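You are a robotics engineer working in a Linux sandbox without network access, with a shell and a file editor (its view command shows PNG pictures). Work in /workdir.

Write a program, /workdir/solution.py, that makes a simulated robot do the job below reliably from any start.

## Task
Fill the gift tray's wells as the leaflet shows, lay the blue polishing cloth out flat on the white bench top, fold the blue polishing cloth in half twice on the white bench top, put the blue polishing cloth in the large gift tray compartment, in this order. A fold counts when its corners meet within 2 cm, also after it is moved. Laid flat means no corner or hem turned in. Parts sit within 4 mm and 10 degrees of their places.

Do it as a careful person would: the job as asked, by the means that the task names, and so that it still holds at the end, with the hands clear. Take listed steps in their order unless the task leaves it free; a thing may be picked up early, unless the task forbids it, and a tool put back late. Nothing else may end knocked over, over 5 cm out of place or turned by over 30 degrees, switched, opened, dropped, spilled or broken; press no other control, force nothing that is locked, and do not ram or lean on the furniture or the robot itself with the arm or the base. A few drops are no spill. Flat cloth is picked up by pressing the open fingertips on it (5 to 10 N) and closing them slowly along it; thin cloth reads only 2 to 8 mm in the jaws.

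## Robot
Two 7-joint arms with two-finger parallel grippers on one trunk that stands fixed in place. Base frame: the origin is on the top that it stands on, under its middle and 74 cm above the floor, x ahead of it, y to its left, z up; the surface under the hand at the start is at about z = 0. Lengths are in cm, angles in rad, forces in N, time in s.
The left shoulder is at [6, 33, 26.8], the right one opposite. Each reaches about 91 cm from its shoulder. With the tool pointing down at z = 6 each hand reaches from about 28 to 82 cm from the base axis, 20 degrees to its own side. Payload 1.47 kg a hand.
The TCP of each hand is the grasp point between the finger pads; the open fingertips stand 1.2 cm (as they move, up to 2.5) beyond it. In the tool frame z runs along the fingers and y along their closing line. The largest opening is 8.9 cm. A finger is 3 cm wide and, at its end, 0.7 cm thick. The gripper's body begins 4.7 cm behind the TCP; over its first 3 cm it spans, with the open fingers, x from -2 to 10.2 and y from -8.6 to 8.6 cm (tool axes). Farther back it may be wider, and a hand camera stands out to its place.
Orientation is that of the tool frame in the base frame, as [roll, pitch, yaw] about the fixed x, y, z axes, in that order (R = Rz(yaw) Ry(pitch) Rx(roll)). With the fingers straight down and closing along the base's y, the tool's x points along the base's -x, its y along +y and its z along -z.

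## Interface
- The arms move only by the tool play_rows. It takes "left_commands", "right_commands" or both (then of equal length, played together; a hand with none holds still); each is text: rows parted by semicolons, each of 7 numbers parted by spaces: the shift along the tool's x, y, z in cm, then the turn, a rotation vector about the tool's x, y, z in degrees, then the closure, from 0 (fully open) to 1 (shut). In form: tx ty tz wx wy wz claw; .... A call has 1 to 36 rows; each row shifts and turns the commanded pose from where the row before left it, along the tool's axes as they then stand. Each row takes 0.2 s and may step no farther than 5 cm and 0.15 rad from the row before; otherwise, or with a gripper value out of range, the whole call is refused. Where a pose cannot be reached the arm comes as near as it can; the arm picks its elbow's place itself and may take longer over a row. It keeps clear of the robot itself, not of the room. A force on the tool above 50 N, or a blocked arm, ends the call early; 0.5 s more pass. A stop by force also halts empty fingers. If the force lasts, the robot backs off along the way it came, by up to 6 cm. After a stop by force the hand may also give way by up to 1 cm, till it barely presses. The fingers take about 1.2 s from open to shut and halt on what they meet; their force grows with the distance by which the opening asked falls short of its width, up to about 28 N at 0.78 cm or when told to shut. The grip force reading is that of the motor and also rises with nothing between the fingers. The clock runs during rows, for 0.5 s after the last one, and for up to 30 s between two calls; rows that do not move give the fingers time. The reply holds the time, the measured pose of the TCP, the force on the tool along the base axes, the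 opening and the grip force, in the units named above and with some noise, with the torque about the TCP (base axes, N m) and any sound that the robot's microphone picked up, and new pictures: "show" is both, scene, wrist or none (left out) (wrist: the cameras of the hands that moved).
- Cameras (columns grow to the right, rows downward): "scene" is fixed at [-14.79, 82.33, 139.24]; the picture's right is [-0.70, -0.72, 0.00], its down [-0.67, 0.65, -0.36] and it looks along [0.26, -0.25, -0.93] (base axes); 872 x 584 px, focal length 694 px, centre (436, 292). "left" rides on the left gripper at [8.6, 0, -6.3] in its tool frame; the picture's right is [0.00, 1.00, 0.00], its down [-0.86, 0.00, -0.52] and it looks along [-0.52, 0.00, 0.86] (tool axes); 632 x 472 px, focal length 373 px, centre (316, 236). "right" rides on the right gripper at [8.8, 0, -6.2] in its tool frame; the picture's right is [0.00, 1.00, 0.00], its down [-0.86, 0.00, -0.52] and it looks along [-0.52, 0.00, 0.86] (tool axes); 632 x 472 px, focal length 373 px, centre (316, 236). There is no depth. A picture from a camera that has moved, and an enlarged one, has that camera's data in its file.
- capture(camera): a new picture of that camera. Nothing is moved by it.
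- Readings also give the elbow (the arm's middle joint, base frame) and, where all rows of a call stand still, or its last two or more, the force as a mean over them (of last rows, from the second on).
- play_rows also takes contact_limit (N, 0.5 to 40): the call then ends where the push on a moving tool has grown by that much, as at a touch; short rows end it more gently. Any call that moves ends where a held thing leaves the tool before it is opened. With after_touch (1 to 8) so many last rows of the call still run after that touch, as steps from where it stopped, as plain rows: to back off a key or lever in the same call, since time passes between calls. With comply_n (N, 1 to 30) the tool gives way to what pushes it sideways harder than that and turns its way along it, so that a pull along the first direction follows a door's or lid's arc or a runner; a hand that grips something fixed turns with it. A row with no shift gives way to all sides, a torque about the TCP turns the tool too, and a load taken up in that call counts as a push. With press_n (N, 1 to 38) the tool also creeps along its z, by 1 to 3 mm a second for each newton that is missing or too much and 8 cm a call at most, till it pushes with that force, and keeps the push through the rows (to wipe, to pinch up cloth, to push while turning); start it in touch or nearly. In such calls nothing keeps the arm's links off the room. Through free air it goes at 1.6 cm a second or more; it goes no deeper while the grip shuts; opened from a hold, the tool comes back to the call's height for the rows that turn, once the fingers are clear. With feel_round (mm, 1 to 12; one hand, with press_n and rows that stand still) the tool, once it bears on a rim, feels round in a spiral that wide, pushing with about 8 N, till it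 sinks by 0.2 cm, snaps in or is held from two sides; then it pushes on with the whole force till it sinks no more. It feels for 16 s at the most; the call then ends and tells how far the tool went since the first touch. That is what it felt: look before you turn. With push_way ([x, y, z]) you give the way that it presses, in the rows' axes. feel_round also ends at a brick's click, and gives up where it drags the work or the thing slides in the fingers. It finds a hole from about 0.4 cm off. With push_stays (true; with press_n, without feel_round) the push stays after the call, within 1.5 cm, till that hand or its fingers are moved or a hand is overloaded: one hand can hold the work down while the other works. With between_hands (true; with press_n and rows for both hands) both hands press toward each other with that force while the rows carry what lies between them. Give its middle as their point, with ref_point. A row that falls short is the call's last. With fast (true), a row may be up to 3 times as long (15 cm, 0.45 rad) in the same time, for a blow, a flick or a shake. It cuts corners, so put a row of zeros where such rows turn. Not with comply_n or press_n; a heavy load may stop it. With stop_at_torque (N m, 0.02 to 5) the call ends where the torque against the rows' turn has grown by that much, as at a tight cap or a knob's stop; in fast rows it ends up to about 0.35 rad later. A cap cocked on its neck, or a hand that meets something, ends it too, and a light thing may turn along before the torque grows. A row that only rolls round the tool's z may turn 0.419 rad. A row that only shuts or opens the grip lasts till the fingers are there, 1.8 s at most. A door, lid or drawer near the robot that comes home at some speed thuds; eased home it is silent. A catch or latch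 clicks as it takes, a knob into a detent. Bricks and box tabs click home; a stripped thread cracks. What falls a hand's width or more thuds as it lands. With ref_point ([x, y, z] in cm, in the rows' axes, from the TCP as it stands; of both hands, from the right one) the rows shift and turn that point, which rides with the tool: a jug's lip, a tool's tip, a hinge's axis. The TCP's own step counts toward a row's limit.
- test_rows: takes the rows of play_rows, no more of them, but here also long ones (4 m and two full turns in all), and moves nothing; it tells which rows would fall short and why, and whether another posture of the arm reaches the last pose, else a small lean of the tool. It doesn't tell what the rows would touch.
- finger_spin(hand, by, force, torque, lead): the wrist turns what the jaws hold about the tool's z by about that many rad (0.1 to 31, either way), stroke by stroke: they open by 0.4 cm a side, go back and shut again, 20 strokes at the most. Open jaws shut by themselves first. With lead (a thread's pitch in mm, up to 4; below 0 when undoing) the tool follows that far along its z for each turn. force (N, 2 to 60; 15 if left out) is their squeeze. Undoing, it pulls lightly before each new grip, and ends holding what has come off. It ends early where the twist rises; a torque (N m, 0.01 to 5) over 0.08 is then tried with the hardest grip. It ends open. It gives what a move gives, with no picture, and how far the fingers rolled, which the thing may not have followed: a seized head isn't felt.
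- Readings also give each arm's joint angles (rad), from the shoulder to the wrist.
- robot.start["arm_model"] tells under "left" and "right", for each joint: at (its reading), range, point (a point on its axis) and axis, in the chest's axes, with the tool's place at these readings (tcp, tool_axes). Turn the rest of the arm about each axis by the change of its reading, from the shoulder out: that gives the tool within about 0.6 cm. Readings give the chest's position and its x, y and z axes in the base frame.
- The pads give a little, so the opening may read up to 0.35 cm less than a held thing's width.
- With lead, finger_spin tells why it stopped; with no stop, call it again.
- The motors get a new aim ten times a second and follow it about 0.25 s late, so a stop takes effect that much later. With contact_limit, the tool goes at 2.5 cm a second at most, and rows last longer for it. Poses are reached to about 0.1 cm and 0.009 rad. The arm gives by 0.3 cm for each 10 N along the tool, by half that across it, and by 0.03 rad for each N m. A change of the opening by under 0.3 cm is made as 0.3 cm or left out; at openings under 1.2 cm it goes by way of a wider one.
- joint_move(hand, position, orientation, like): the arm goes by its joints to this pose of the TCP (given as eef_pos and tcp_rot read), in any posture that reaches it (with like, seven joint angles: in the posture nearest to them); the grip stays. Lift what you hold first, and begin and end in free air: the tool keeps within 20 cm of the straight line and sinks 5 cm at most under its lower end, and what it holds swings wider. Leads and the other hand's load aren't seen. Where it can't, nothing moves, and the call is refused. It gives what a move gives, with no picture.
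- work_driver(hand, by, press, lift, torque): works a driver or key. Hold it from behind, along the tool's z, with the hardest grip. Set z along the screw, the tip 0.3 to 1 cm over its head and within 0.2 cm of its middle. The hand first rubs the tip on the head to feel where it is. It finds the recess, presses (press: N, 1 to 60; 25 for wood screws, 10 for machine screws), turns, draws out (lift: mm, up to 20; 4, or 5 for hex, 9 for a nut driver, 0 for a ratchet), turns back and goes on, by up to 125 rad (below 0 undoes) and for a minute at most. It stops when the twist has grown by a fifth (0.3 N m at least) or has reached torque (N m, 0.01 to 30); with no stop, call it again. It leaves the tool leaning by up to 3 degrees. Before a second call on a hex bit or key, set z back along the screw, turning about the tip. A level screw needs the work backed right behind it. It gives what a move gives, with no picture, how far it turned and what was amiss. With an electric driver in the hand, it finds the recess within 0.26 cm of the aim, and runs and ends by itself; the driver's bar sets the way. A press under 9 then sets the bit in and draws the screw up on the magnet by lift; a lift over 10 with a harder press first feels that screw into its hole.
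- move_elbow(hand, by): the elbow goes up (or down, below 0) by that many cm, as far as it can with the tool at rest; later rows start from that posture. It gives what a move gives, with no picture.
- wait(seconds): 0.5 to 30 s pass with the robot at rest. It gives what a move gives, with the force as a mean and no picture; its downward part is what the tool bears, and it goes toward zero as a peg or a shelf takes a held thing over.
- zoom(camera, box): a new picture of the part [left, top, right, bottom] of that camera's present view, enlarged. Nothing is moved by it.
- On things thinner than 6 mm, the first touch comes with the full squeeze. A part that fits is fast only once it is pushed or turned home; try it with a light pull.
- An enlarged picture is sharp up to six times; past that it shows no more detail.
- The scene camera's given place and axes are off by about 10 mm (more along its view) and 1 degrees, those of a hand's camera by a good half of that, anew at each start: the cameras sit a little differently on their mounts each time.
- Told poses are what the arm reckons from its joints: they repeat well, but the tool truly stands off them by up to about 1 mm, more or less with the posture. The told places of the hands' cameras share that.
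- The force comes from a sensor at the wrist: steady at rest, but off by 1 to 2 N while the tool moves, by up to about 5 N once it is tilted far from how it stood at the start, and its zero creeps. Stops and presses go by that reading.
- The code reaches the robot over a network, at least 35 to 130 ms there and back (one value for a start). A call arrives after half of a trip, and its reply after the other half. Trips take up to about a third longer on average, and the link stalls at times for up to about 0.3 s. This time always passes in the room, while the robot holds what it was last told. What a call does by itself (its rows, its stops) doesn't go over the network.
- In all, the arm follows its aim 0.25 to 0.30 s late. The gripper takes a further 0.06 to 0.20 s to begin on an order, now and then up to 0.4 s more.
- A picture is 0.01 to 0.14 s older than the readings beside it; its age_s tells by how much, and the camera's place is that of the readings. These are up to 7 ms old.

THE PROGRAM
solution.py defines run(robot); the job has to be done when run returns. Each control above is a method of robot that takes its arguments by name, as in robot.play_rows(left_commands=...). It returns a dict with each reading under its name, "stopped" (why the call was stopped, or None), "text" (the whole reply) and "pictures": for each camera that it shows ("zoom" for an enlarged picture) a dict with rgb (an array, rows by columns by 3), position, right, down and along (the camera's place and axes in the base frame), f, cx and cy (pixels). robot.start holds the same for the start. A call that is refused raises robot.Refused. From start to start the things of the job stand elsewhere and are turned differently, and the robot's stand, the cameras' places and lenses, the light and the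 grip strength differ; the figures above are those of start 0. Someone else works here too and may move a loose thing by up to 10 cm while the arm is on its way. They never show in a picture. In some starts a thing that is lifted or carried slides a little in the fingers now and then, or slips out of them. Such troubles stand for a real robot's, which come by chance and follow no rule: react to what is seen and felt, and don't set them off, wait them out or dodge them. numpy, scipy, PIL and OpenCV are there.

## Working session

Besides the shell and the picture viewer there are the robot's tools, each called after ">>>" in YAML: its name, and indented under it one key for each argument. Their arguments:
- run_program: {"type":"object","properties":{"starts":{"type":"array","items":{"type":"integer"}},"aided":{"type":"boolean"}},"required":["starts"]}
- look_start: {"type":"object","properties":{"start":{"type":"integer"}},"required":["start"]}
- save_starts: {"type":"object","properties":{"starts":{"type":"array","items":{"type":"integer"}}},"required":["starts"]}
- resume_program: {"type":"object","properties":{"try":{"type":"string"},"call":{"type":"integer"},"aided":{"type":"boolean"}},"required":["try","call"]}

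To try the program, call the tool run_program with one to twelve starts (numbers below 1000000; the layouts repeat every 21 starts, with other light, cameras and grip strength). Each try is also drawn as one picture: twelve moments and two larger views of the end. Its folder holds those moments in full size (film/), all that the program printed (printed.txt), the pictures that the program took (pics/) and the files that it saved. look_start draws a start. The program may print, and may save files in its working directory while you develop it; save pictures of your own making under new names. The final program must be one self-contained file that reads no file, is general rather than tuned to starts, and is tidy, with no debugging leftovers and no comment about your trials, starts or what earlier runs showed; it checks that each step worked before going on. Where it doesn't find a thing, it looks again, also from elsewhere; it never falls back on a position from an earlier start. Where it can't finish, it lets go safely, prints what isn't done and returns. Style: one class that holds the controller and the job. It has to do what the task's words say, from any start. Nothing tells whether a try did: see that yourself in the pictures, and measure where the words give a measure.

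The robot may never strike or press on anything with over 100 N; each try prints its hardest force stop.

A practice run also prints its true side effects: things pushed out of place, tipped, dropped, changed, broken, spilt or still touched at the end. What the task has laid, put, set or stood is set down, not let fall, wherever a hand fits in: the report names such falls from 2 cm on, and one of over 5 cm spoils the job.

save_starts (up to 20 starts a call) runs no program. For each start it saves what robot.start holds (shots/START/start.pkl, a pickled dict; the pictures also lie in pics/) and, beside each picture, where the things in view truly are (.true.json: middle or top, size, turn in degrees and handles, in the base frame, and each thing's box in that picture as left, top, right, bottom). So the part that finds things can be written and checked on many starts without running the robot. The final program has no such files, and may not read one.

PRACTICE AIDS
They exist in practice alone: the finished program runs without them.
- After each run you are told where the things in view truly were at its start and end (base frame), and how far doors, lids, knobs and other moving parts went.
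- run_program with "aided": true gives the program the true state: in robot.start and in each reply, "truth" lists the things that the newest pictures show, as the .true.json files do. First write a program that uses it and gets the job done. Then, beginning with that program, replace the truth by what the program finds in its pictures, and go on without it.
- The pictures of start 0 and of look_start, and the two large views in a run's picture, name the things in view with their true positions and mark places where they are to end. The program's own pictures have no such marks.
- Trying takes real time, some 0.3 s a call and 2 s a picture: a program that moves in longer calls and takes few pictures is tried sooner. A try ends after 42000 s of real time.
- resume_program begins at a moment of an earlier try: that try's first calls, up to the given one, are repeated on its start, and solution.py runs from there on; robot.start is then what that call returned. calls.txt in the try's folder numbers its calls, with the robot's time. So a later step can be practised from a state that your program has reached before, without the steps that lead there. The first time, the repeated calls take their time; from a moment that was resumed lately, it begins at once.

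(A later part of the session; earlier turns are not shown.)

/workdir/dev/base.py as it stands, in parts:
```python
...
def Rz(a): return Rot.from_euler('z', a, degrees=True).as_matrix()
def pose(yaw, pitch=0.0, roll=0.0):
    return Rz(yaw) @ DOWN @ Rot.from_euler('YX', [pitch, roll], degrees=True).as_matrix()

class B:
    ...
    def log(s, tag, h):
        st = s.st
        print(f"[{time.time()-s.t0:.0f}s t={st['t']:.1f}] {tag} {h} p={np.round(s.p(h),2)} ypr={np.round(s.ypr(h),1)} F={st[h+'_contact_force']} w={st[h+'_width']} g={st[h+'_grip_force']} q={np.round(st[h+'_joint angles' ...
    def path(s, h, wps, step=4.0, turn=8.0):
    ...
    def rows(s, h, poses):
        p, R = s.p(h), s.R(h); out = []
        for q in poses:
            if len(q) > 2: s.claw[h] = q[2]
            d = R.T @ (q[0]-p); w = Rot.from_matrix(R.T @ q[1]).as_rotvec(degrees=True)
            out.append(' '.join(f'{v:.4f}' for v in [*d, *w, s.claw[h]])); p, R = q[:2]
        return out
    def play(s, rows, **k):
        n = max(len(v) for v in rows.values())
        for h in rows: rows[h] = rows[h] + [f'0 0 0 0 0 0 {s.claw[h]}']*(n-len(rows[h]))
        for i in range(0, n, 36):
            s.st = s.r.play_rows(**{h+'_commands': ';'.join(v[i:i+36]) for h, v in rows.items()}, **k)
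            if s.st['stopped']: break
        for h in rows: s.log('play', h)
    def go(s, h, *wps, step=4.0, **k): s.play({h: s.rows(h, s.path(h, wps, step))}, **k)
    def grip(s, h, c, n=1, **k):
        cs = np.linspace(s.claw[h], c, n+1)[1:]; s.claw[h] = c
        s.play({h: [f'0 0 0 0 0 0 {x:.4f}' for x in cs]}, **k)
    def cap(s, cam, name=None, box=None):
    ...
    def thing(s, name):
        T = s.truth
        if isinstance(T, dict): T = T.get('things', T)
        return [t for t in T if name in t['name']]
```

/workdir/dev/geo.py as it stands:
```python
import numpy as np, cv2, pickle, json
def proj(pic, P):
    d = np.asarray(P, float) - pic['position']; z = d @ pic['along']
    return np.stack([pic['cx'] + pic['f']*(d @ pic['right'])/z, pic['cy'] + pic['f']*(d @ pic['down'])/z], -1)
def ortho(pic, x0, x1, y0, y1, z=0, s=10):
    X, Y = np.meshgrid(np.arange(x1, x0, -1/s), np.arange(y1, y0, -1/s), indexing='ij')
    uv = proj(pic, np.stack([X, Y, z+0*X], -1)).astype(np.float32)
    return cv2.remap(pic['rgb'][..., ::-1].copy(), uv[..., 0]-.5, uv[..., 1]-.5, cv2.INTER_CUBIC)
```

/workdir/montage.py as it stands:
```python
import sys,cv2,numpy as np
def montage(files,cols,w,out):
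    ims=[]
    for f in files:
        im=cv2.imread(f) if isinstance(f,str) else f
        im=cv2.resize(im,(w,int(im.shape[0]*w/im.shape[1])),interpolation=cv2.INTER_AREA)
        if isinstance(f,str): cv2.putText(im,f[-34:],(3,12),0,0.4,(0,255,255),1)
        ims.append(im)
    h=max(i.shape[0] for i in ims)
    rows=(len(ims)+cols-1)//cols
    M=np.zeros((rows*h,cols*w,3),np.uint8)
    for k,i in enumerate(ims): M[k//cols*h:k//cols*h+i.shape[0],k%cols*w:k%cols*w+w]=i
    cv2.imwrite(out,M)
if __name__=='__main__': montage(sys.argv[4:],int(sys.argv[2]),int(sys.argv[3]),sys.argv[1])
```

View /workdir/tmp/a.png

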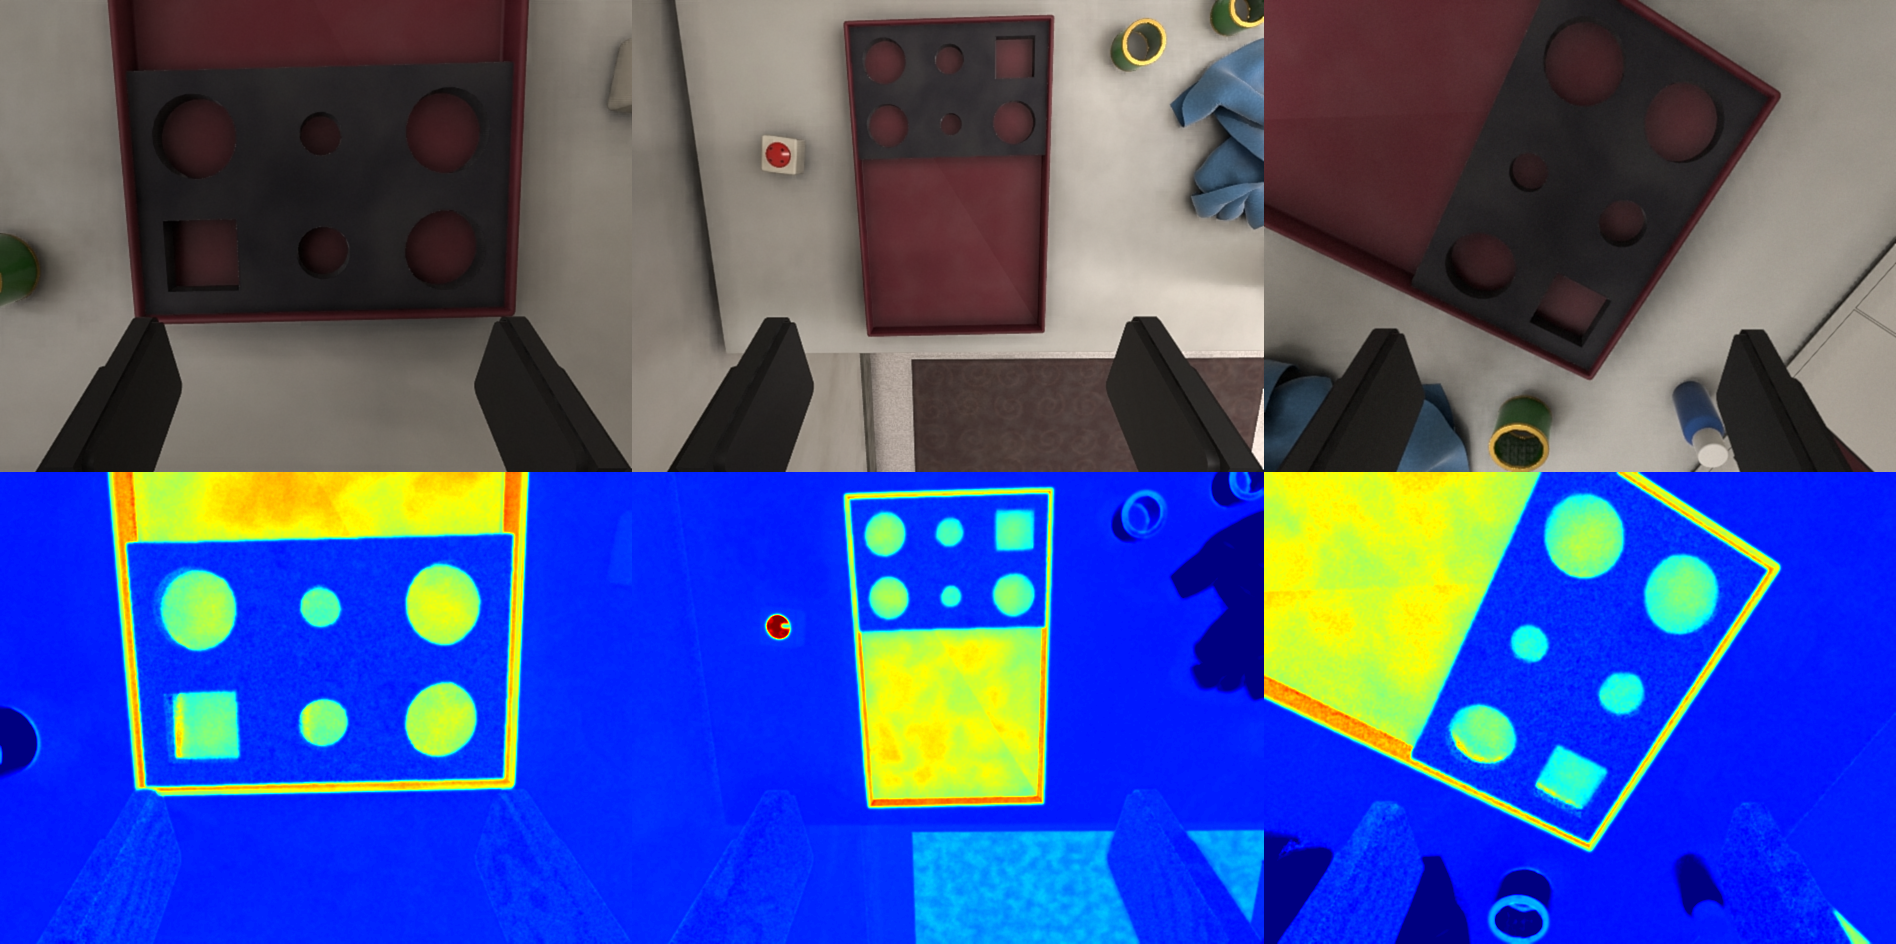

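```bash
cd /workdir; cat > dev/ba.py <<'E'
import sys; sys.path[:0]=['dev','.']
from geo import *; import glob
from scipy.optimize import least_squares
from scipy.spatial.transform import Rotation as Rot
W0=np.array([[12.7,-6.2],[12.7,0],[12.7,6.2],[6.3,-6.2],[6.3,0],[6.3,6.2]]); r0=np.array([1.95,1.45,2.15,2.15,1.15,2.15])
def rays(p,uv,cal):
    C=np.stack([p['right'],p['down'],p['along']],1)
    xy=(uv-[p['cx'],p['cy']])/p['f']; xy=xy*(1+cal[6]+cal[7]*(xy**2).sum(1,keepdims=True))
    return p['position']+C@cal[:3], np.c_[xy,np.ones(len(uv))]@(C@Rot.from_rotvec(cal[3:6]).as_matrix()).T
def hit(o,d,z): return o[:2]+d[:,:2]*((z-o[2])/d[:,2])[:,None]
def loc(P,t):
    c,s=np.cos(t[2]),np.sin(t[2]); return (P-t[:2])@np.array([[c,-s],[s,c]])
for run in sys.argv[1:]:
    pics=[pickle.load(open(f,'rb')) for f in sorted(glob.glob(run+'/c*.pkl'))]
    T=pics[0]['truth'][0]; t0=np.array([*T['centre'][:2],np.radians(T['yaw']+90)])
    obs=[]
    for i,p in enumerate(pics):
        im=cv2.GaussianBlur(p['rgb'].astype(np.float32),(0,0),0.8); red=(im[...,0]-im[...,1])/(im[...,0]+im[...,1]+12)
        n,L,S,C=cv2.connectedComponentsWithStats((red>0.13).astype(np.uint8))
        for k in range(1,n):
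            if not 100<S[k,4]<12000 or S[k,4]<0.5*S[k,2]*S[k,3]: continue
            q=loc(hit(*rays(p,C[k:k+1]+.5,np.zeros(8)),1),t0); d=np.linalg.norm(W0-q,axis=1)
            if d.min()>2: continue
            thr=0.5*(np.median(red[L==k])+0.02)
            m=cv2.resize(red,None,fx=3,fy=3)>thr; m&=cv2.resize(cv2.dilate((L==k).astype(np.uint8),np.ones((5,5))),None,fx=3,fy=3)>0
            c=max(cv2.findContours(m.astype(np.uint8),0,1)[0],key=len)[:,0]
            obs.append((i,d.argmin(),(c[np.linspace(0,len(c)-1,40).astype(int)]+.5)/3))
    for free in (0,1):
      def res(x,split=False):
        cal=x[:8]; t=x[8:11]; W=x[11:23].reshape(6,2); r=x[23:29]; out=[]
        for i,k,uv in obs:
            o,d=rays(pics[i],uv,cal); e=[]
            for z in (x[30],x[29]):
                q=loc(hit(o,d,z),t)-W[k]; e.append((np.abs(q).max(1) if k==0 else np.linalg.norm(q,axis=1))-r[k])
            out.append(np.maximum(*e))
        if split: return out
        return np.r_[np.concatenate(out),(W-W0).ravel()*.05,cal[6:]*(0 if free else 1000)]
      s=least_squares(res,np.r_[np.zeros(8),t0,W0.ravel(),r0,1.5,0.4],loss='soft_l1',f_scale=0.04); x=s.x
      np.set_printoptions(precision=3,suppress=True)
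      print(run,len(obs),'cal',x[:3],np.degrees(x[3:6]),x[6:8],'tray',x[8:11]-t0,'z',x[29:]); print(x[11:23],x[23:29])
      o=res(x,True); print([round(float(np.sqrt(np.mean([np.mean(e**2) for e,b in zip(o,obs) if b[0]==i]))),3) for i in range(len(pics))])
E
python3 dev/ba.py runs/005_start1 runs/005_start12
```

```text
runs/005_start1 42 cal [-0.233  0.053  0.025] [-0.574 -0.51   0.248] [-0. -0.] tray [ 0.199  0.127 -0.   ] z [1.73  0.754]
[12.569 -6.41  12.554  0.004 12.552  6.414  6.437 -6.404  6.443  0.
  6.446  6.396] [1.907 1.375 2.084 2.107 1.062 2.079]
[0.067, 0.037, 0.033, 0.036, 0.071, 0.041, 0.038]
runs/005_start1 42 cal [-0.247 -0.031 -0.139] [-0.629 -0.475  0.184] [-0.012 -0.005] tray [ 0.147  0.142 -0.001] z [1.669 0.708]
[12.567 -6.373 12.544  0.01  12.524  6.389  6.463 -6.385  6.455 -0.003
  6.446  6.363] [1.894 1.367 2.07  2.097 1.057 2.067]
[0.063, 0.032, 0.031, 0.031, 0.065, 0.035, 0.038]
runs/005_start12 42 cal [ 0.365 -0.207  0.049] [-0.348 -0.319 -0.034] [-0. -0.] tray [ 0.211  0.017 -0.01 ] z [1.63  0.676]
[12.584 -6.413 12.556  0.01  12.536  6.416  6.451 -6.412  6.441 -0.
  6.432  6.398] [1.92  1.393 2.093 2.113 1.072 2.095]
[0.09, 0.049, 0.053, 0.038, 0.073, 0.04, 0.047]
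runs/005_start12 42 cal [ 0.351 -0.261 -0.094] [-0.382 -0.292 -0.081] [-0.009 -0.005] tray [ 0.176  0.01  -0.008] z [1.586 0.65 ]
[12.569 -6.39  12.548  0.006 12.532  6.395  6.458 -6.395  6.449  0.002
  6.444  6.382] [1.907 1.387 2.084 2.105 1.07  2.086]
[0.085, 0.042, 0.056, 0.035, 0.069, 0.037, 0.049]
```

```bash
cd /workdir; cat > dev/e3.py <<'E'
def look(b, h, target, yaw, dist, pitch=15):
    R = pose(yaw, pitch)
    ray = R @ np.array([-0.42, 0, 0.907])
    return np.array(target) - dist*ray - R @ np.array([8.6, 0, -6.3]), [yaw, pitch]
def run(robot):
    b = B(robot); b.truth = robot.start['truth']
    t = b.thing('gift tray')[0]; a = np.radians(t['yaw']+90)
    c = np.array(t['centre']); w = c + 9.5*np.array([np.cos(a), np.sin(a), 0])
    for i, (tg, yaw, d, pit) in enumerate([(c,0,38,10), (w,0,20,25), (w,0,17,0), (w,-60,22,15), (w,-90,20,0), (w,-180,22,0), (w,-270,20,0)]):
        p, o = look(b, 'left', tg, yaw, d, pit)
        b.go('left', (p, o))
        for k in range(2 if i < 2 else 1):
            b.st = robot.wait(seconds=0.7)
            if i < 2: b.log('wait', 'left')
        b.cap('left')
    b.go('left', ([20, 70, 22], -180), ([35, 45, 20], -120), ([42, 17, 15], -120), ([42, 17, 3.5], -120))
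    for c in [0, 0.2, 0.4, 0.6, 0.8, 1.0]:
        b.grip('left', c); b.cap('left', f'g{c}')
        b.go('left', ([42, 17, 0], -120), step=0.1, contact_limit=3)
        b.go('left', ([42, 17, 3.5], -120))
E
cat dev/base.py dev/e3.py > solution.py
```

```text
(no output)
```

>>> run_program:
  starts: [1]
  aided: true

```text
start 1: the program ran to its end; ended at 96 s after 52 calls; force stops 0; side effects: none; picture: runs/006_start1/film.png
truly, at the start (base frame, cm): gift tray middle [14.2, 76.0, 1.1], turned -89.0 degrees; napkin ring middle [31.1, 48.4, 1.4], turned -72.0 degrees; thimble middle [28.2, 27.5, 1.4], turned -91.0 degrees; napkin ring middle [27.9, 58.0, 1.4], turned -84.0 degrees; pill pot middle [35.2, 41.5, 1.6], turned -100.0 degrees; polish phial middle [37.7, 49.7, 2.6], turned -80.0 degrees; brooch mount middle [17.9, 93.6, 1.3], turned -98.0 degrees; blue polishing cloth middle [19.5, 44.7, 1.6], its own corners [[13.6, 49.4, 0.1], [9.6, 43.4, 1.0], [29.2, 41.0, 0.1], [22.7, 53.4, 0.1]], 26% lying open; white bench top top [29.6, 19.2, 0.0], turned -90.0 degrees; large gift tray compartment top [8.0, 75.9, 0.4], turned -89.0 degrees; yellow t-shirt middle [19.9, -7.1, 3.2], its own corners (two of the hem, then the upper outer ends) [[12.0, -7.5, 0.1], [19.2, -6.7, 0.1], [24.8, -16.9, 0.1], [14.4, 0.6, 0.1]], the middle of its top edge [28.3, -9.3, 0.5], 20% lying open
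truly, at the end (base frame, cm): gift tray middle [14.2, 76.0, 1.1], turned -89.0 degrees; thimble middle [28.2, 27.5, 1.4], turned -91.0 degrees; pill pot middle [35.2, 41.5, 1.6], turned -100.0 degrees; brooch mount middle [17.9, 93.6, 1.3], turned -98.0 degrees; blue polishing cloth middle [19.5, 44.7, 1.6], its own corners [[13.6, 49.4, 0.1], [9.6, 43.4, 1.0], [29.2, 41.0, 0.1], [22.7, 53.4, 0.1]], 26% lying open; white bench top top [29.6, 19.2, 0.0], turned -90.0 degrees; large gift tray compartment top [8.0, 75.9, 0.4], turned -89.0 degrees; yellow t-shirt middle [19.9, -7.1, 3.2], its own corners (two of the hem, then the upper outer ends) [[12.0, -7.5, 0.1], [19.2, -6.7, 0.1], [24.8, -16.9, 0.1], [14.4, 0.6, 0.1]], the middle of its top edge [28.3, -9.3, 0.5], 20% lying open
13] stop=None
[41s] cap g0.4
[53s t=80.3] play left p=[40.82 18.78  2.31] ypr=[-119.4    0.7   -0.4] F=[0.2, -0.6, 1.1] w=5.28 g=0.0 q=[-0.45  0.19  0.79  2.59 -0.35  0.43  1.71] stop=stopped in row 22 (left hand): the force on the tool changed by as much as was asked; the commanded pose now lies on the row's line, as far along as the tool got
[54s t=81.2] play left p=[41.99 17.02  3.59] ypr=[-119.9   -0.3    0. ] F=[0.4, -0.1, 0.2] w=5.28 g=0.1 q=[-0.44  0.2   0.82  2.52 -0.3   0.5   1.69] stop=None
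[54s t=82.4] play left p=[41.95 16.98  3.54] ypr=[-119.9   -0.3    0. ] F=[0.6, -0.1, -0.1] w=3.6 g=0.2 q=[-0.44  0.21  0.82  2.52 -0.3   0.5   1.69] stop=None
[55s] cap g0.6
[57s t=85.4] play left p=[41.97 17.02  2.48] ypr=[-119.9   -0.3    0. ] F=[0.5, 0.0, 0.2] w=3.6 g=0.0 q=[-0.4   0.24  0.77  2.52 -0.37  0.48  1.73] stop=stopped in row 12 (left hand): the force on the tool changed by as much as was asked; the commanded pose now lies on the row's line, as far along as the tool got
[57s t=86.2] play left p=[41.99 17.    3.54] ypr=[-1.2e+02  1.0e-01  1.0e-01] F=[-0.1, 0.4, -0.3] w=3.6 g=0.0 q=[-0.42  0.21  0.81  2.52 -0.31  0.5   1.7 ] stop=None
[58s t=87.4] play left p=[42.04 17.01  3.56] ypr=[-1.199e+02  2.000e-01  1.000e-01] F=[0.6, -0.1, 0.1] w=1.8 g=0.0 q=[-0.42  0.21  0.8   2.52 -0.32  0.5   1.7 ] stop=None
[58s] cap g0.8
[60s t=90.4] play left p=[42.01 17.03  2.56] ypr=[-1.199e+02  2.000e-01  1.000e-01] F=[-0.2, -0.2, 0.6] w=1.8 g=0.0 q=[-0.39  0.24  0.76  2.52 -0.37  0.48  1.74] stop=stopped in row 11 (left hand): the force on the tool changed by as much as was asked; the commanded pose now lies on the row's line, as far along as the tool got
[61s t=91.2] play left p=[41.9  16.96  3.49] ypr=[-120.4    0.    -0.2] F=[0.4, -0.3, 0.1] w=1.8 g=0.1 q=[-0.42  0.2   0.8   2.52 -0.31  0.49  1.69] stop=None
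[61s t=92.4] play left p=[42.01 16.99  3.47] ypr=[-120.4    0.    -0.2] F=[0.5, -0.1, -0.1] w=0.0 g=22.8 q=[-0.42  0.21  0.8   2.52 -0.31  0.49  1.69] stop=None
[62s] cap g1.0
[64s t=95.5] play left p=[42.   16.94  2.46] ypr=[-120.3    0.    -0.2] F=[0.1, 0.1, 1.7] w=0.0 g=22.7 q=[-0.39  0.24  0.76  2.52 -0.37  0.47  1.73] stop=stopped in row 12 (left hand): the force on the tool changed by as much as was asked; the commanded pose now lies on the row's line, as far along as the tool got
[65s t=96.3] play left p=[42.   17.    3.54] ypr=[-1.198e+02 -3.000e-01  1.000e-01] F=[0.1, 0.3, -0.4] w=0.0 g=22.8 q=[-0.42  0.21  0.8   2.52 -0.3   0.5   1.68] stop=None
```

```bash
cd /workdir; head -8 runs/006_start1/printed.txt | cut -c1-100; python3 dev/ba.py runs/006_start1
```

```text
[1s t=1.0] play left p=[11.89 75.97 30.12] ypr=[ 0.2 10.1 -0.1] F=[0.1, 0.3, 0.2] w=8.88 g=0.0 q=[-1
[2s t=2.3] wait left p=[11.88 75.96 30.14] ypr=[ 0.1 10.1 -0.1] F=[0.5, -0.4, 0.2] w=8.88 g=0.0 q=[-
[2s t=3.6] wait left p=[11.88 75.96 30.13] ypr=[ 0.1 10.1 -0.1] F=[0.8, -0.4, -0.1] w=8.88 g=0.1 q=[
[3s] cap c01
[4s t=5.7] play left p=[28.9  76.22 11.85] ypr=[ 0.1 25.   0.1] F=[0.9, 0.0, 0.4] w=8.88 g=0.0 q=[-1
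[5s t=7.0] wait left p=[28.84 76.15 11.75] ypr=[-0.  24.9  0.1] F=[0.4, -0.4, 0.1] w=8.88 g=0.1 q=[-
[6s t=8.2] wait left p=[28.85 76.16 11.75] ypr=[-0.  24.9  0.1] F=[0.3, -0.1, 0.2] w=8.88 g=0.0 q=[-
[6s] cap c02
runs/006_start1 42 cal [-0.264  0.059  0.003] [-0.48  -0.501  0.206] [-0. -0.] tray [ 0.16   0.127 -0.002] z [1.703 0.724]
[12.586 -6.412 12.558  0.005 12.541  6.427  6.459 -6.422  6.436 -0.001
  6.419  6.403] [1.905 1.368 2.077 2.095 1.037 2.078]
[0.075, 0.03, 0.026, 0.03, 0.048, 0.032, 0.037]
runs/006_start1 42 cal [-0.269 -0.048 -0.083] [-0.663 -0.478  0.222] [-0.015 -0.01 ] tray [ 0.151  0.114 -0.001] z [1.655 0.694]
[12.547 -6.345 12.529  0.003 12.515  6.352  6.485 -6.347  6.464  0.004
  6.46   6.334] [1.882 1.355 2.051 2.07  1.028 2.05 ]
[0.073, 0.028, 0.025, 0.029, 0.05, 0.031, 0.033]
```

```bash
cd /workdir; sed -n 15,32p runs/006_start1/printed.txt | cut -c1-260; sed -n 22,40p runs/006_start1/calls.txt
```

```text
[16s t=20.8] play left p=[24.29 76.18 14.65] ypr=[ 1.8e+02 -1.0e-01  1.0e-01] F=[0.4, 0.4, -0.1] w=8.88 g=0.0 q=[-1.56  0.1   0.4   2.17 -0.06  0.87 -1.13] stop=None
[17s] cap c06
[19s t=25.2] play left p=[23.75 76.32 12.96] ypr=[89.6  0.  -0.1] F=[1.0, -0.2, 0.2] w=8.88 g=0.0 q=[-1.7   0.14  0.53  2.19 -0.1   0.83 -2.68] stop=None
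[20s] cap c07
[26s t=34.2] play left p=[37.98 28.33 16.98] ypr=[-118.9    0.3   -0. ] F=[0.4, -0.2, -0.2] w=8.88 g=0.2 q=[-0.46 -0.52  0.58  2.62  0.33  0.98  0.94] stop=stopped in row 27 (left hand): the arm was blocked (hand on something outside); the commanded pose is no
[26s t=35.0] play left p=[37.98 28.33 16.98] ypr=[-118.9    0.2   -0. ] F=[0.3, -0.1, 0.1] w=8.88 g=0.0 q=[-0.46 -0.52  0.58  2.62  0.33  0.98  0.94] stop=None
[27s] cap g0
[37s t=52.7] play left p=[39.06 24.15 10.8 ] ypr=[-119.5    0.2    0.2] F=[0.4, -0.2, 0.2] w=8.88 g=0.2 q=[-0.46 -0.3   0.75  2.65  0.3   0.74  1.09] stop=stopped in row 7 (left hand): the arm was blocked; the commanded pose is now the measured one
[37s t=53.5] play left p=[39.4  24.23 10.73] ypr=[-118.9    0.7   -0.4] F=[0.6, 0.0, -0.2] w=8.88 g=0.1 q=[-0.47 -0.3   0.75  2.66  0.29  0.72  1.11] stop=stopped in row 2 (left hand): the arm was blocked (hand on something outside); the commanded pose is now 
[38s t=54.7] play left p=[39.39 24.23 10.73] ypr=[-118.9    0.7   -0.4] F=[0.3, 0.0, -0.4] w=7.08 g=0.0 q=[-0.47 -0.3   0.75  2.66  0.29  0.72  1.11] stop=None
[38s] cap g0.2
[39s t=56.8] play left p=[39.41 23.99 10.28] ypr=[-118.9    0.7   -0.4] F=[0.0, 0.3, -0.1] w=7.08 g=0.0 q=[-0.47 -0.28  0.76  2.66  0.28  0.7   1.12] stop=stopped in row 7 (left hand): the arm was blocked; the commanded pose is now the measured one
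[40s t=58.5] play left p=[38.37 23.95  9.65] ypr=[-118.5    1.3   -0.4] F=[0.6, -0.3, -0.1] w=7.08 g=0.1 q=[-0.45 -0.3   0.77  2.7   0.3   0.68  1.13] stop=stopped in row 2 (left hand): the arm was blocked; the commanded pose is now the measured one
[41s t=59.7] play left p=[38.36 23.95  9.64] ypr=[-118.5    1.3   -0.4] F=[0.6, -0.2, -0.2] w=5.28 g=0.0 q=[-0.45 -0.3   0.77  2.7   0.3   0.68  1.13] stop=None
[41s] cap g0.4
[53s t=80.3] play left p=[40.82 18.78  2.31] ypr=[-119.4    0.7   -0.4] F=[0.2, -0.6, 1.1] w=5.28 g=0.0 q=[-0.45  0.19  0.79  2.59 -0.35  0.43  1.71] stop=stopped in row 22 (left hand): the force on the tool changed by as much as was asked; the commanded pose 
[54s t=81.2] play left p=[41.99 17.02  3.59] ypr=[-119.9   -0.3    0. ] F=[0.4, -0.1, 0.2] w=5.28 g=0.1 q=[-0.44  0.2   0.82  2.52 -0.3   0.5   1.69] stop=None
[54s t=82.4] play left p=[41.95 16.98  3.54] ypr=[-119.9   -0.3    0. ] F=[0.6, -0.1, -0.1] w=3.6 g=0.2 q=[-0.44  0.21  0.82  2.52 -0.3   0.5   1.69] stop=None
22 26.5 s wait
23 26.5 s capture
24 34.2 s play_rows
25 35.0 s play_rows
26 35.1 s capture
27 43.0 s play_rows
28 50.8 s play_rows
29 52.7 s play_rows
30 53.5 s play_rows
31 54.7 s play_rows
32 54.8 s capture
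33 56.8 s play_rows
34 58.5 s play_rows
35 59.7 s play_rows
36 59.7 s capture
37 67.6 s play_rows
38 75.4 s play_rows
39 80.3 s play_rows
40 81.2 s play_rows
```

```bash
cd /workdir; cat > dev/e4.py <<'E'
def ext(w): return -2.94+np.sqrt(30.25-(w/2-0.8)**2)
def run(robot):
    b = B(robot); b.truth = robot.start['truth']
    t = b.thing('gift tray')[0]; ty = t['yaw']+90
    c = np.array(t['centre']); T0 = b.truth
    b.go('right', ([30, -20, 28], 0))
    rings = 0
    for name, w, dia, tip in [('brooch',(12.7,-6.35),3.6,1.4),('phial',(12.7,0),2.6,2.2),('pot',(12.7,6.35),4,1.95),('thimble',(6.6,0),2,1.45),('ring',(6.6,6.35),4,1.95),('ring',(6.6,-6.35),4,1.95)]:
        o = [t for t in T0 if name in t['name']][rings if name=='ring' else 0]; rings += name=='ring'
        p = np.array(o['centre']); yaw = o['yaw']+180 if name=='brooch' else -30
        if name == 'brooch': b.go('left', ([15, 78, 25], -180), ([15, 80, 25], yaw))
        b.go('left', ([*p[:2], 12], yaw)); b.cap('left')
        o = min(b.thing(name), key=lambda t: np.linalg.norm(np.array(t['centre'])-p)); p = np.array(o['centre'])
        if name=='brooch': yaw = o['yaw']+180
        b.grip('left', 1-(dia+2)/8.9)
        z = tip+ext(dia)
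        b.go('left', ([*p[:2], 9], yaw), ([*p[:2], z], yaw, 1.5))
        b.grip('left', 1-(dia-0.8)/8.9); b.cap('left')
        b.go('left', ([*p[:2], 12], yaw, 2))
        g = c + Rz(ty) @ np.array([*w, 0]); y2 = ty + (-90 if name=='brooch' else 0)
        b.go('left', ([*g[:2], 12], y2, 3), ([*g[:2], z+2.3], y2, 2))
        b.go('left', ([*g[:2], z+2.2], y2)); b.cap('left'); print(g, b.thing(name))
        b.go('left', ([*g[:2], z], y2), step=0.2, contact_limit=5)
        b.grip('left', 1-(dia+0.5)/8.9)
        b.go('left', ([*g[:2], 12], y2, 2)); b.cap('left'); print(b.thing(name))
    b.grip('left', 0)
    b.go('left', ([28, 50, 25], -90))
E
cat dev/base.py dev/e4.py > solution.py
```

```text
(no output)
```

>>> run_program:
  starts: [1]
  aided: true

```text
start 1: the program ran to its end; ended at 132 s after 88 calls; force stops 0; side effects: none; picture: runs/007_start1/film.png
truly, at the start (base frame, cm): gift tray middle [14.2, 76.0, 1.1], turned -89.0 degrees; napkin ring middle [31.1, 48.4, 1.4], turned -72.0 degrees; thimble middle [28.2, 27.5, 1.4], turned -91.0 degrees; napkin ring middle [27.9, 58.0, 1.4], turned -84.0 degrees; pill pot middle [35.2, 41.5, 1.6], turned -100.0 degrees; polish phial middle [37.7, 49.7, 2.6], turned -80.0 degrees; brooch mount middle [17.9, 93.6, 1.3], turned -98.0 degrees; blue polishing cloth middle [19.5, 44.7, 1.6], its own corners [[13.6, 49.4, 0.1], [9.6, 43.4, 1.0], [29.2, 41.0, 0.1], [22.7, 53.4, 0.1]], 26% lying open; white bench top top [29.6, 19.2, 0.0], turned -90.0 degrees; large gift tray compartment top [8.0, 75.9, 0.4], turned -89.0 degrees; yellow t-shirt middle [19.9, -7.1, 3.2], its own corners (two of the hem, then the upper outer ends) [[12.0, -7.5, 0.1], [19.2, -6.7, 0.1], [24.8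, -16.9, 0.1], [14.4, 0.6, 0.1]], the middle of its top edge [28.3, -9.3, 0.5], 20% lying open
truly, at the end (base frame, cm): gift tray middle [14.2, 76.0, 1.1], turned -89.0 degrees; napkin ring middle [20.7, 82.4, 1.9], turned -41.0 degrees; thimble middle [20.6, 76.6, 2.4], turned -59.0 degrees; napkin ring middle [20.9, 69.7, 1.9], turned -52.0 degrees; pill pot middle [26.9, 82.5, 2.1], turned -69.0 degrees; polish phial middle [26.9, 76.1, 3.1], turned -49.0 degrees; brooch mount middle [27.1, 69.8, 1.8], turned 91.0 degrees; blue polishing cloth middle [19.5, 44.7, 1.6], its own corners [[13.6, 49.4, 0.1], [9.6, 43.4, 1.0], [29.2, 41.0, 0.1], [22.7, 53.4, 0.1]], 26% lying open; white bench top top [29.6, 19.2, 0.0], turned -90.0 degrees; yellow t-shirt middle [19.9, -7.1, 3.2], its own corners (two of the hem, then the upper outer ends) [[12.0, -7.5, 0.1], [19.2, -6.7, 0.1], [24.8, -16.9, 0.1], [14.4, 0.6, 0.1]], the middle of its top edge [28.3, -9.3, 0.5], 20% lying open; leaflet middle [52.2, 75.8, 13.3], turned -93.0 degrees; folded yellow t-shirt middle [16.7, -49.5, 3.1], turned -89.0 degrees; folded yellow t-shirt middle [16.6, -50.3, 1.0], turned -91.0 degrees
e
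[108s] cap c21
[109s t=113.1] play left p=[27.94 58.05 12.01] ypr=[-29.9   0.1   0.2] F=[0.6, 0.6, -0.1] w=6.04 g=0.1 q=[-0.81 -0.29 -0.04  2.68 -0.02  0.76  1.78] stop=None
[110s t=114.7] play left p=[27.96 58.02  4.32] ypr=[-29.9   0.   -0. ] F=[0.6, 0.6, 0.2] w=6.04 g=0.0 q=[-0.8  -0.05 -0.05  2.74 -0.01  0.46  1.78] stop=None
[112s t=116.7] play left p=[27.95 58.01  4.33] ypr=[-29.9   0.   -0. ] F=[0.6, 0.3, 0.4] w=4.0 g=21.7 q=[-0.8  -0.05 -0.05  2.74 -0.01  0.46  1.78] stop=None
[112s] cap c22
[114s t=118.2] play left p=[27.87 57.98 12.08] ypr=[-29.9   0.    0.1] F=[0.6, 0.1, -0.2] w=4.0 g=21.4 q=[-0.84 -0.3  -0.01  2.68 -0.    0.76  1.77] stop=None
[116s t=120.4] play left p=[20.92 69.87  6.64] ypr=[ 0.8  0.1 -0.4] F=[0.2, -0.1, -0.2] w=4.0 g=21.6 q=[-1.02  0.06 -0.16  2.51  0.01  0.57  1.96] stop=None
[117s t=121.2] play left p=[20.97 69.75  6.65] ypr=[0.8 0.  0.1] F=[0.5, -0.2, -0.1] w=4.0 g=21.8 q=[-1.02  0.06 -0.16  2.51  0.02  0.58  1.96] stop=None
[118s] cap c23
[20.90981757 69.76615302  1.1       ] [{'name': 'napkin ring', 'centre': [20.7, 82.4, 1.9], 'size': [4.0, 3.8, 2.8], 'yaw': -41.0, 'tilt': 0, 'foot_top_z': [0.5, 3.3]}, {'name': 'napkin ring', 'centre': [21.0, 69.7, 3.7], 'size': [4.0, 3.8, 2.8], 'yaw': -53.0, 'tilt': 0, 'foot_top_z': [2.3, 5.1]}]
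[121s t=124.1] play left p=[20.87 69.75  4.83] ypr=[1.3 0.  0.2] F=[0.6, -0.8, 0.4] w=4.0 g=21.9 q=[-1.02  0.11 -0.16  2.52  0.04  0.52  1.95] stop=stopped in row 11 (left hand): the force on the tool changed by as much as was asked; the commanded pose now lies on the row's line, as far along as the tool got
[122s t=125.3] play left p=[20.87 69.75  4.82] ypr=[1.3 0.  0.2] F=[0.6, -0.2, -0.1] w=4.51 g=0.1 q=[-1.02  0.11 -0.16  2.52  0.04  0.52  1.95] stop=None
[123s t=126.7] play left p=[20.89 69.66 12.04] ypr=[ 0.8 -0.1 -0.1] F=[0.2, -0.1, 0.5] w=4.51 g=0.1 q=[-1.01 -0.08 -0.18  2.47 -0.02  0.75  1.98] stop=None
[124s] cap c24
[{'name': 'napkin ring', 'centre': [20.7, 82.4, 1.9], 'size': [4.0, 3.8, 2.8], 'yaw': -41.0, 'tilt': 0, 'foot_top_z': [0.5, 3.3]}, {'name': 'napkin ring', 'centre': [20.9, 69.7, 1.9], 'size': [4.0, 3.8, 2.8], 'yaw': -52.0, 'tilt': 0, 'foot_top_z': [0.5, 3.3]}]
[125s t=128.4] play left p=[20.89 69.74 11.94] ypr=[ 0.8 -0.1  0. ] F=[0.4, 0.2, 0.0] w=8.83 g=0.0 q=[-1.01 -0.08 -0.18  2.47 -0.02  0.75  1.98] stop=None
[127s t=131.5] play left p=[28.   49.98 25.12] ypr=[-89.8   0.1  -0.2] F=[0.1, 0.7, 0.6] w=8.83 g=0.1 q=[-0.57 -0.7  -0.07  2.57 -0.05  1.27  0.97] stop=None
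```

```bash
cd /workdir; R=$(ls -d runs/*/ | tail -1); grep -E "stopped|name" $R/printed.txt | sed 's/q=\[[^]]*\]//' | cut -c1-200; tail -1 $R/calls.txt;  python3 montage.py tmp/a.png 6 320 $R/c[0-9]*.png
```

```text
[27.00888851 69.8726127   1.1       ] [{'name': 'brooch mount', 'centre': [27.1, 69.8, 3.4], 'size': [3.6, 3.6, 2.5], 'yaw': 91.0, 'tilt': 0, 'foot_top_z': [2.2, 4.7]}]
[25s t=29.6] play left p=[27.08 69.86  4.43] ypr=[-88.8   0.    0. ] F=[0.0, -0.9, 0.8] w=3.6 g=22.1  stop=stopped in row 12 (left hand): the force on the tool changed by as much as was asked; the com
[{'name': 'brooch mount', 'centre': [27.1, 69.8, 1.8], 'size': [3.6, 3.6, 2.5], 'yaw': 91.0, 'tilt': 0, 'foot_top_z': [0.5, 3.0]}]
[26.89806573 76.22164556  1.1       ] [{'name': 'polish phial', 'centre': [26.9, 76.1, 4.9], 'size': [2.6, 2.6, 5.2], 'yaw': -49.0, 'tilt': 1, 'foot_top_z': [2.2, 7.5]}]
[43s t=47.5] play left p=[26.88 76.23  5.19] ypr=[1.  0.  0.4] F=[0.1, -0.1, 0.8] w=2.56 g=21.7  stop=stopped in row 12 (left hand): the force on the tool changed by as much as was asked; the commande
[{'name': 'polish phial', 'centre': [26.9, 76.1, 3.1], 'size': [2.6, 2.6, 5.2], 'yaw': -49.0, 'tilt': 0, 'foot_top_z': [0.5, 5.7]}]
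[26.78724295 82.57067843  1.1       ] [{'name': 'pill pot', 'centre': [26.9, 82.5, 3.7], 'size': [4.0, 4.0, 3.1], 'yaw': -69.0, 'tilt': 0, 'foot_top_z': [2.1, 5.3]}]
[62s t=66.6] play left p=[26.79 82.58  4.94] ypr=[ 1.  -0.3 -0. ] F=[0.3, 0.2, 0.6] w=3.96 g=19.3  stop=stopped in row 11 (left hand): the force on the tool changed by as much as was asked; the comman
[{'name': 'pill pot', 'centre': [26.9, 82.5, 2.1], 'size': [4.0, 4.0, 3.1], 'yaw': -69.0, 'tilt': 0, 'foot_top_z': [0.5, 3.6]}]
[20.79899479 76.11518588  1.1       ] [{'name': 'thimble', 'centre': [20.9, 76.0, 3.6], 'size': [2.0, 2.0, 2.7], 'yaw': -60.0, 'tilt': 0, 'foot_top_z': [2.2, 5.0]}]
[84s t=87.9] play left p=[20.84 76.1   5.68] ypr=[1.  0.  0.1] F=[0.5, 0.2, 0.5] w=1.76 g=16.1  stop=stopped in row 5 (left hand): the force on the tool changed by as much as was asked; the commanded 
[{'name': 'thimble', 'centre': [20.6, 76.6, 2.4], 'size': [2.0, 2.0, 2.7], 'yaw': -59.0, 'tilt': 38, 'foot_top_z': [0.6, 4.1]}]
[20.68817201 82.46421875  1.1       ] [{'name': 'napkin ring', 'centre': [20.7, 82.4, 3.6], 'size': [4.0, 3.8, 2.8], 'yaw': -41.0, 'tilt': 0, 'foot_top_z': [2.2, 5.0]}]
[103s t=106.7] play left p=[20.68 82.47  4.93] ypr=[ 0.9 -0.1  0.2] F=[0.1, -0.4, 1.2] w=3.92 g=16.1  stop=stopped in row 12 (left hand): the force on the tool changed by as much as was asked; the com
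[{'name': 'napkin ring', 'centre': [20.7, 82.4, 1.9], 'size': [4.0, 3.8, 2.8], 'yaw': -41.0, 'tilt': 0, 'foot_top_z': [0.5, 3.3]}]
[20.90981757 69.76615302  1.1       ] [{'name': 'napkin ring', 'centre': [20.7, 82.4, 1.9], 'size': [4.0, 3.8, 2.8], 'yaw': -41.0, 'tilt': 0, 'foot_top_z': [0.5, 3.3]}, {'name': 'napkin ring', 'centre
[121s t=124.1] play left p=[20.87 69.75  4.83] ypr=[1.3 0.  0.2] F=[0.6, -0.8, 0.4] w=4.0 g=21.9  stop=stopped in row 11 (left hand): the force on the tool changed by as much as was asked; the command
[{'name': 'napkin ring', 'centre': [20.7, 82.4, 1.9], 'size': [4.0, 3.8, 2.8], 'yaw': -41.0, 'tilt': 0, 'foot_top_z': [0.5, 3.3]}, {'name': 'napkin ring', 'centre': [20.9, 69.7, 1.9], 'size': [4.0, 3.
88 131.5 s play_rows
```

View /workdir/tmp/a.png

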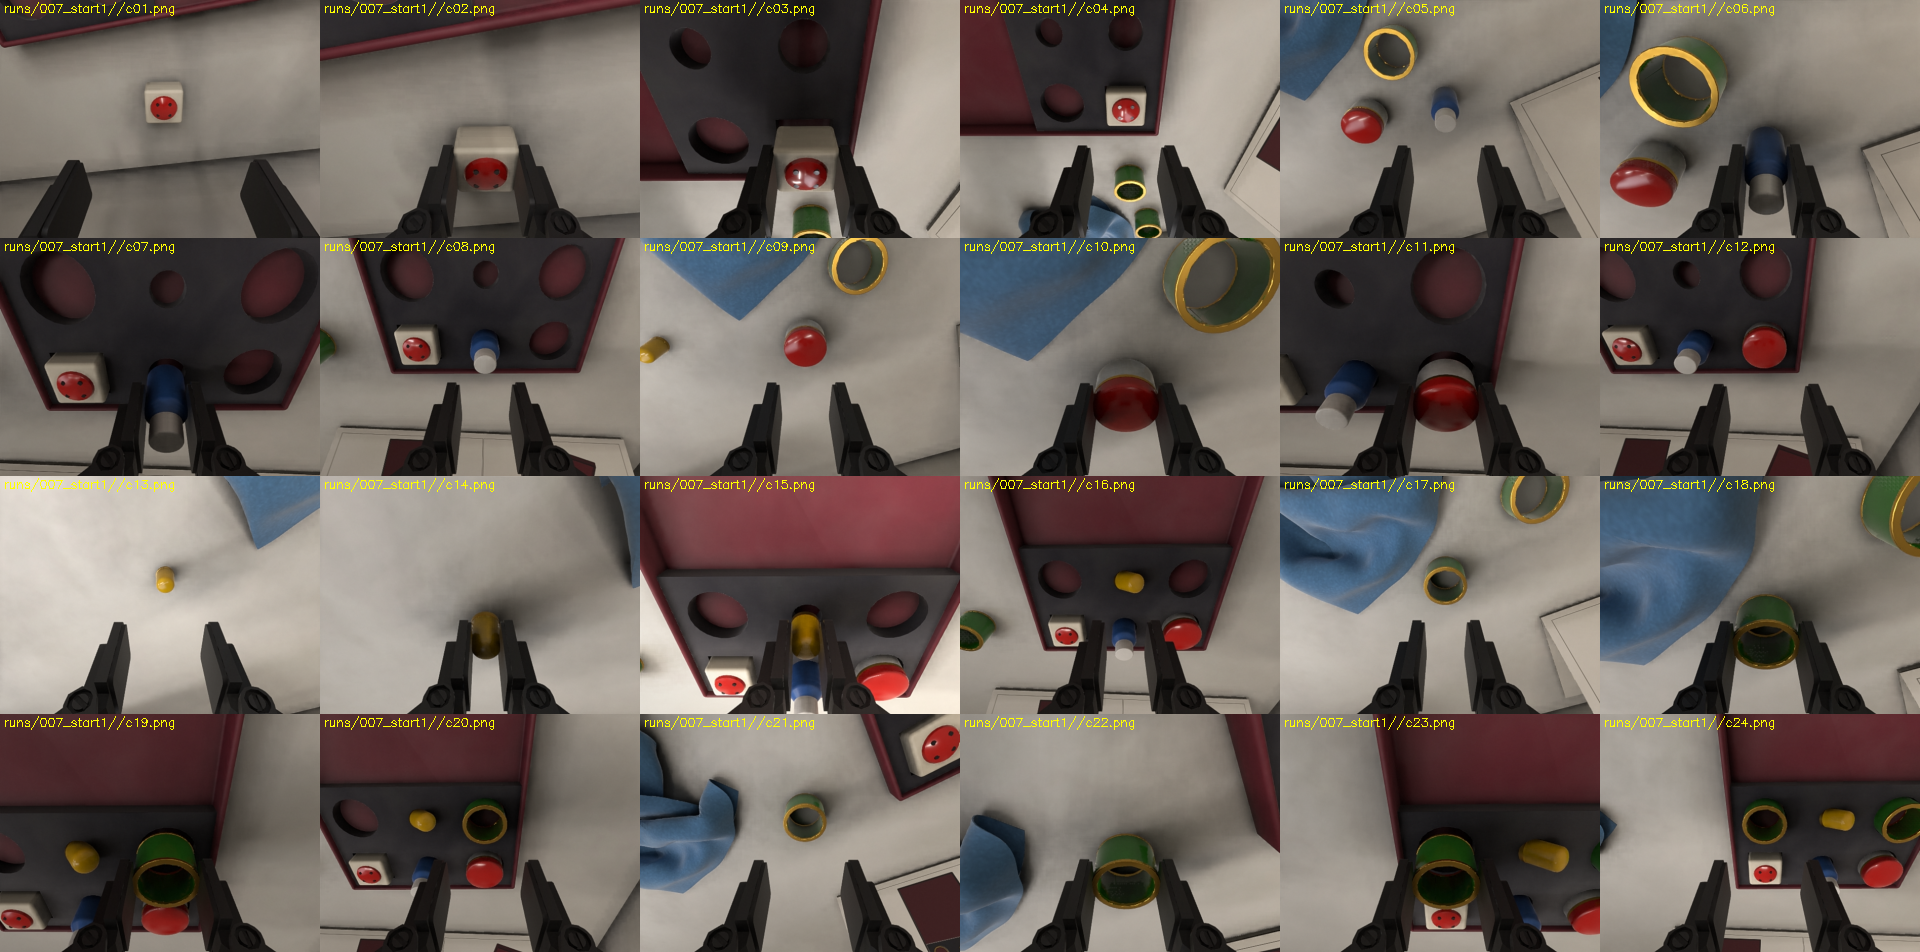

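```bash
cd /workdir; cat >> dev/base.py <<'E'
    def cloth(s, tag=''):
        for t in s.thing('polishing cloth'): print('CLOTH', tag, t['own_corners'], 'open', t['lies_open'], 'top', t['top_z'], 'c', t['centre']); return np.array(t['own_corners'])
    def go2(s, L, R, step=3.0, **k):
        a, b = s.path('left', L, step), s.path('right', R, step)
        s.play({'left': s.rows('left', a), 'right': s.rows('right', b)}, **k)
    def pinch(s, h, xy, yaw, w=4.0, f=6, z0=8, n=10):
        s.claw[h] = 1-w/8.9
        s.go(h, ([*xy, z0], yaw), ([*xy, ext(w)+1.0], yaw, 2))
        s.go(h, ([*xy, ext(w)-.5], yaw), step=0.3, contact_limit=3)
        s.grip(h, 1.0, n, press_n=f)
def ext(w): return -2.94+np.sqrt(30.25-(w/2-0.8)**2)
E
sed -i "s/ q={np.round(st\[h+'_joint angles'\],2)} stop={st\['stopped'\]}/ stop={(st['stopped'] or '')[:70]}/" dev/base.py
cat > dev/e5.py <<'E'
def run(robot):
    b = B(robot)
    b.go('left', ([27, 50, 18], [-150, 10])); b.cap('left'); C = b.cloth()
    b.pinch('left', (22.3, 52.0), -100); b.cap('left'); b.cloth()
    b.go('left', ([25, 50, 20], -100, 2)); b.cap('left'); b.cloth()
    b.go('left', ([32, 45, 48], -100, 2)); b.cap('left'); b.cloth()
    b.go('right', ([30, -5, 30], [90, -30]), ([30, 5, 25], [90, -55])); b.cap('right'); b.cloth()
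    b.cap('scene'); b.cloth()
E
cat dev/base.py dev/e5.py > solution.py
cat > v.sh <<'E'
R=$(ls -dt runs/*/ | head -1); python3 montage.py tmp/a.png ${1:-3} ${2:-500} $R/c[0-9]*.png; echo $R; tail -1 $R/calls.txt
E
```

```text
(no output)
```

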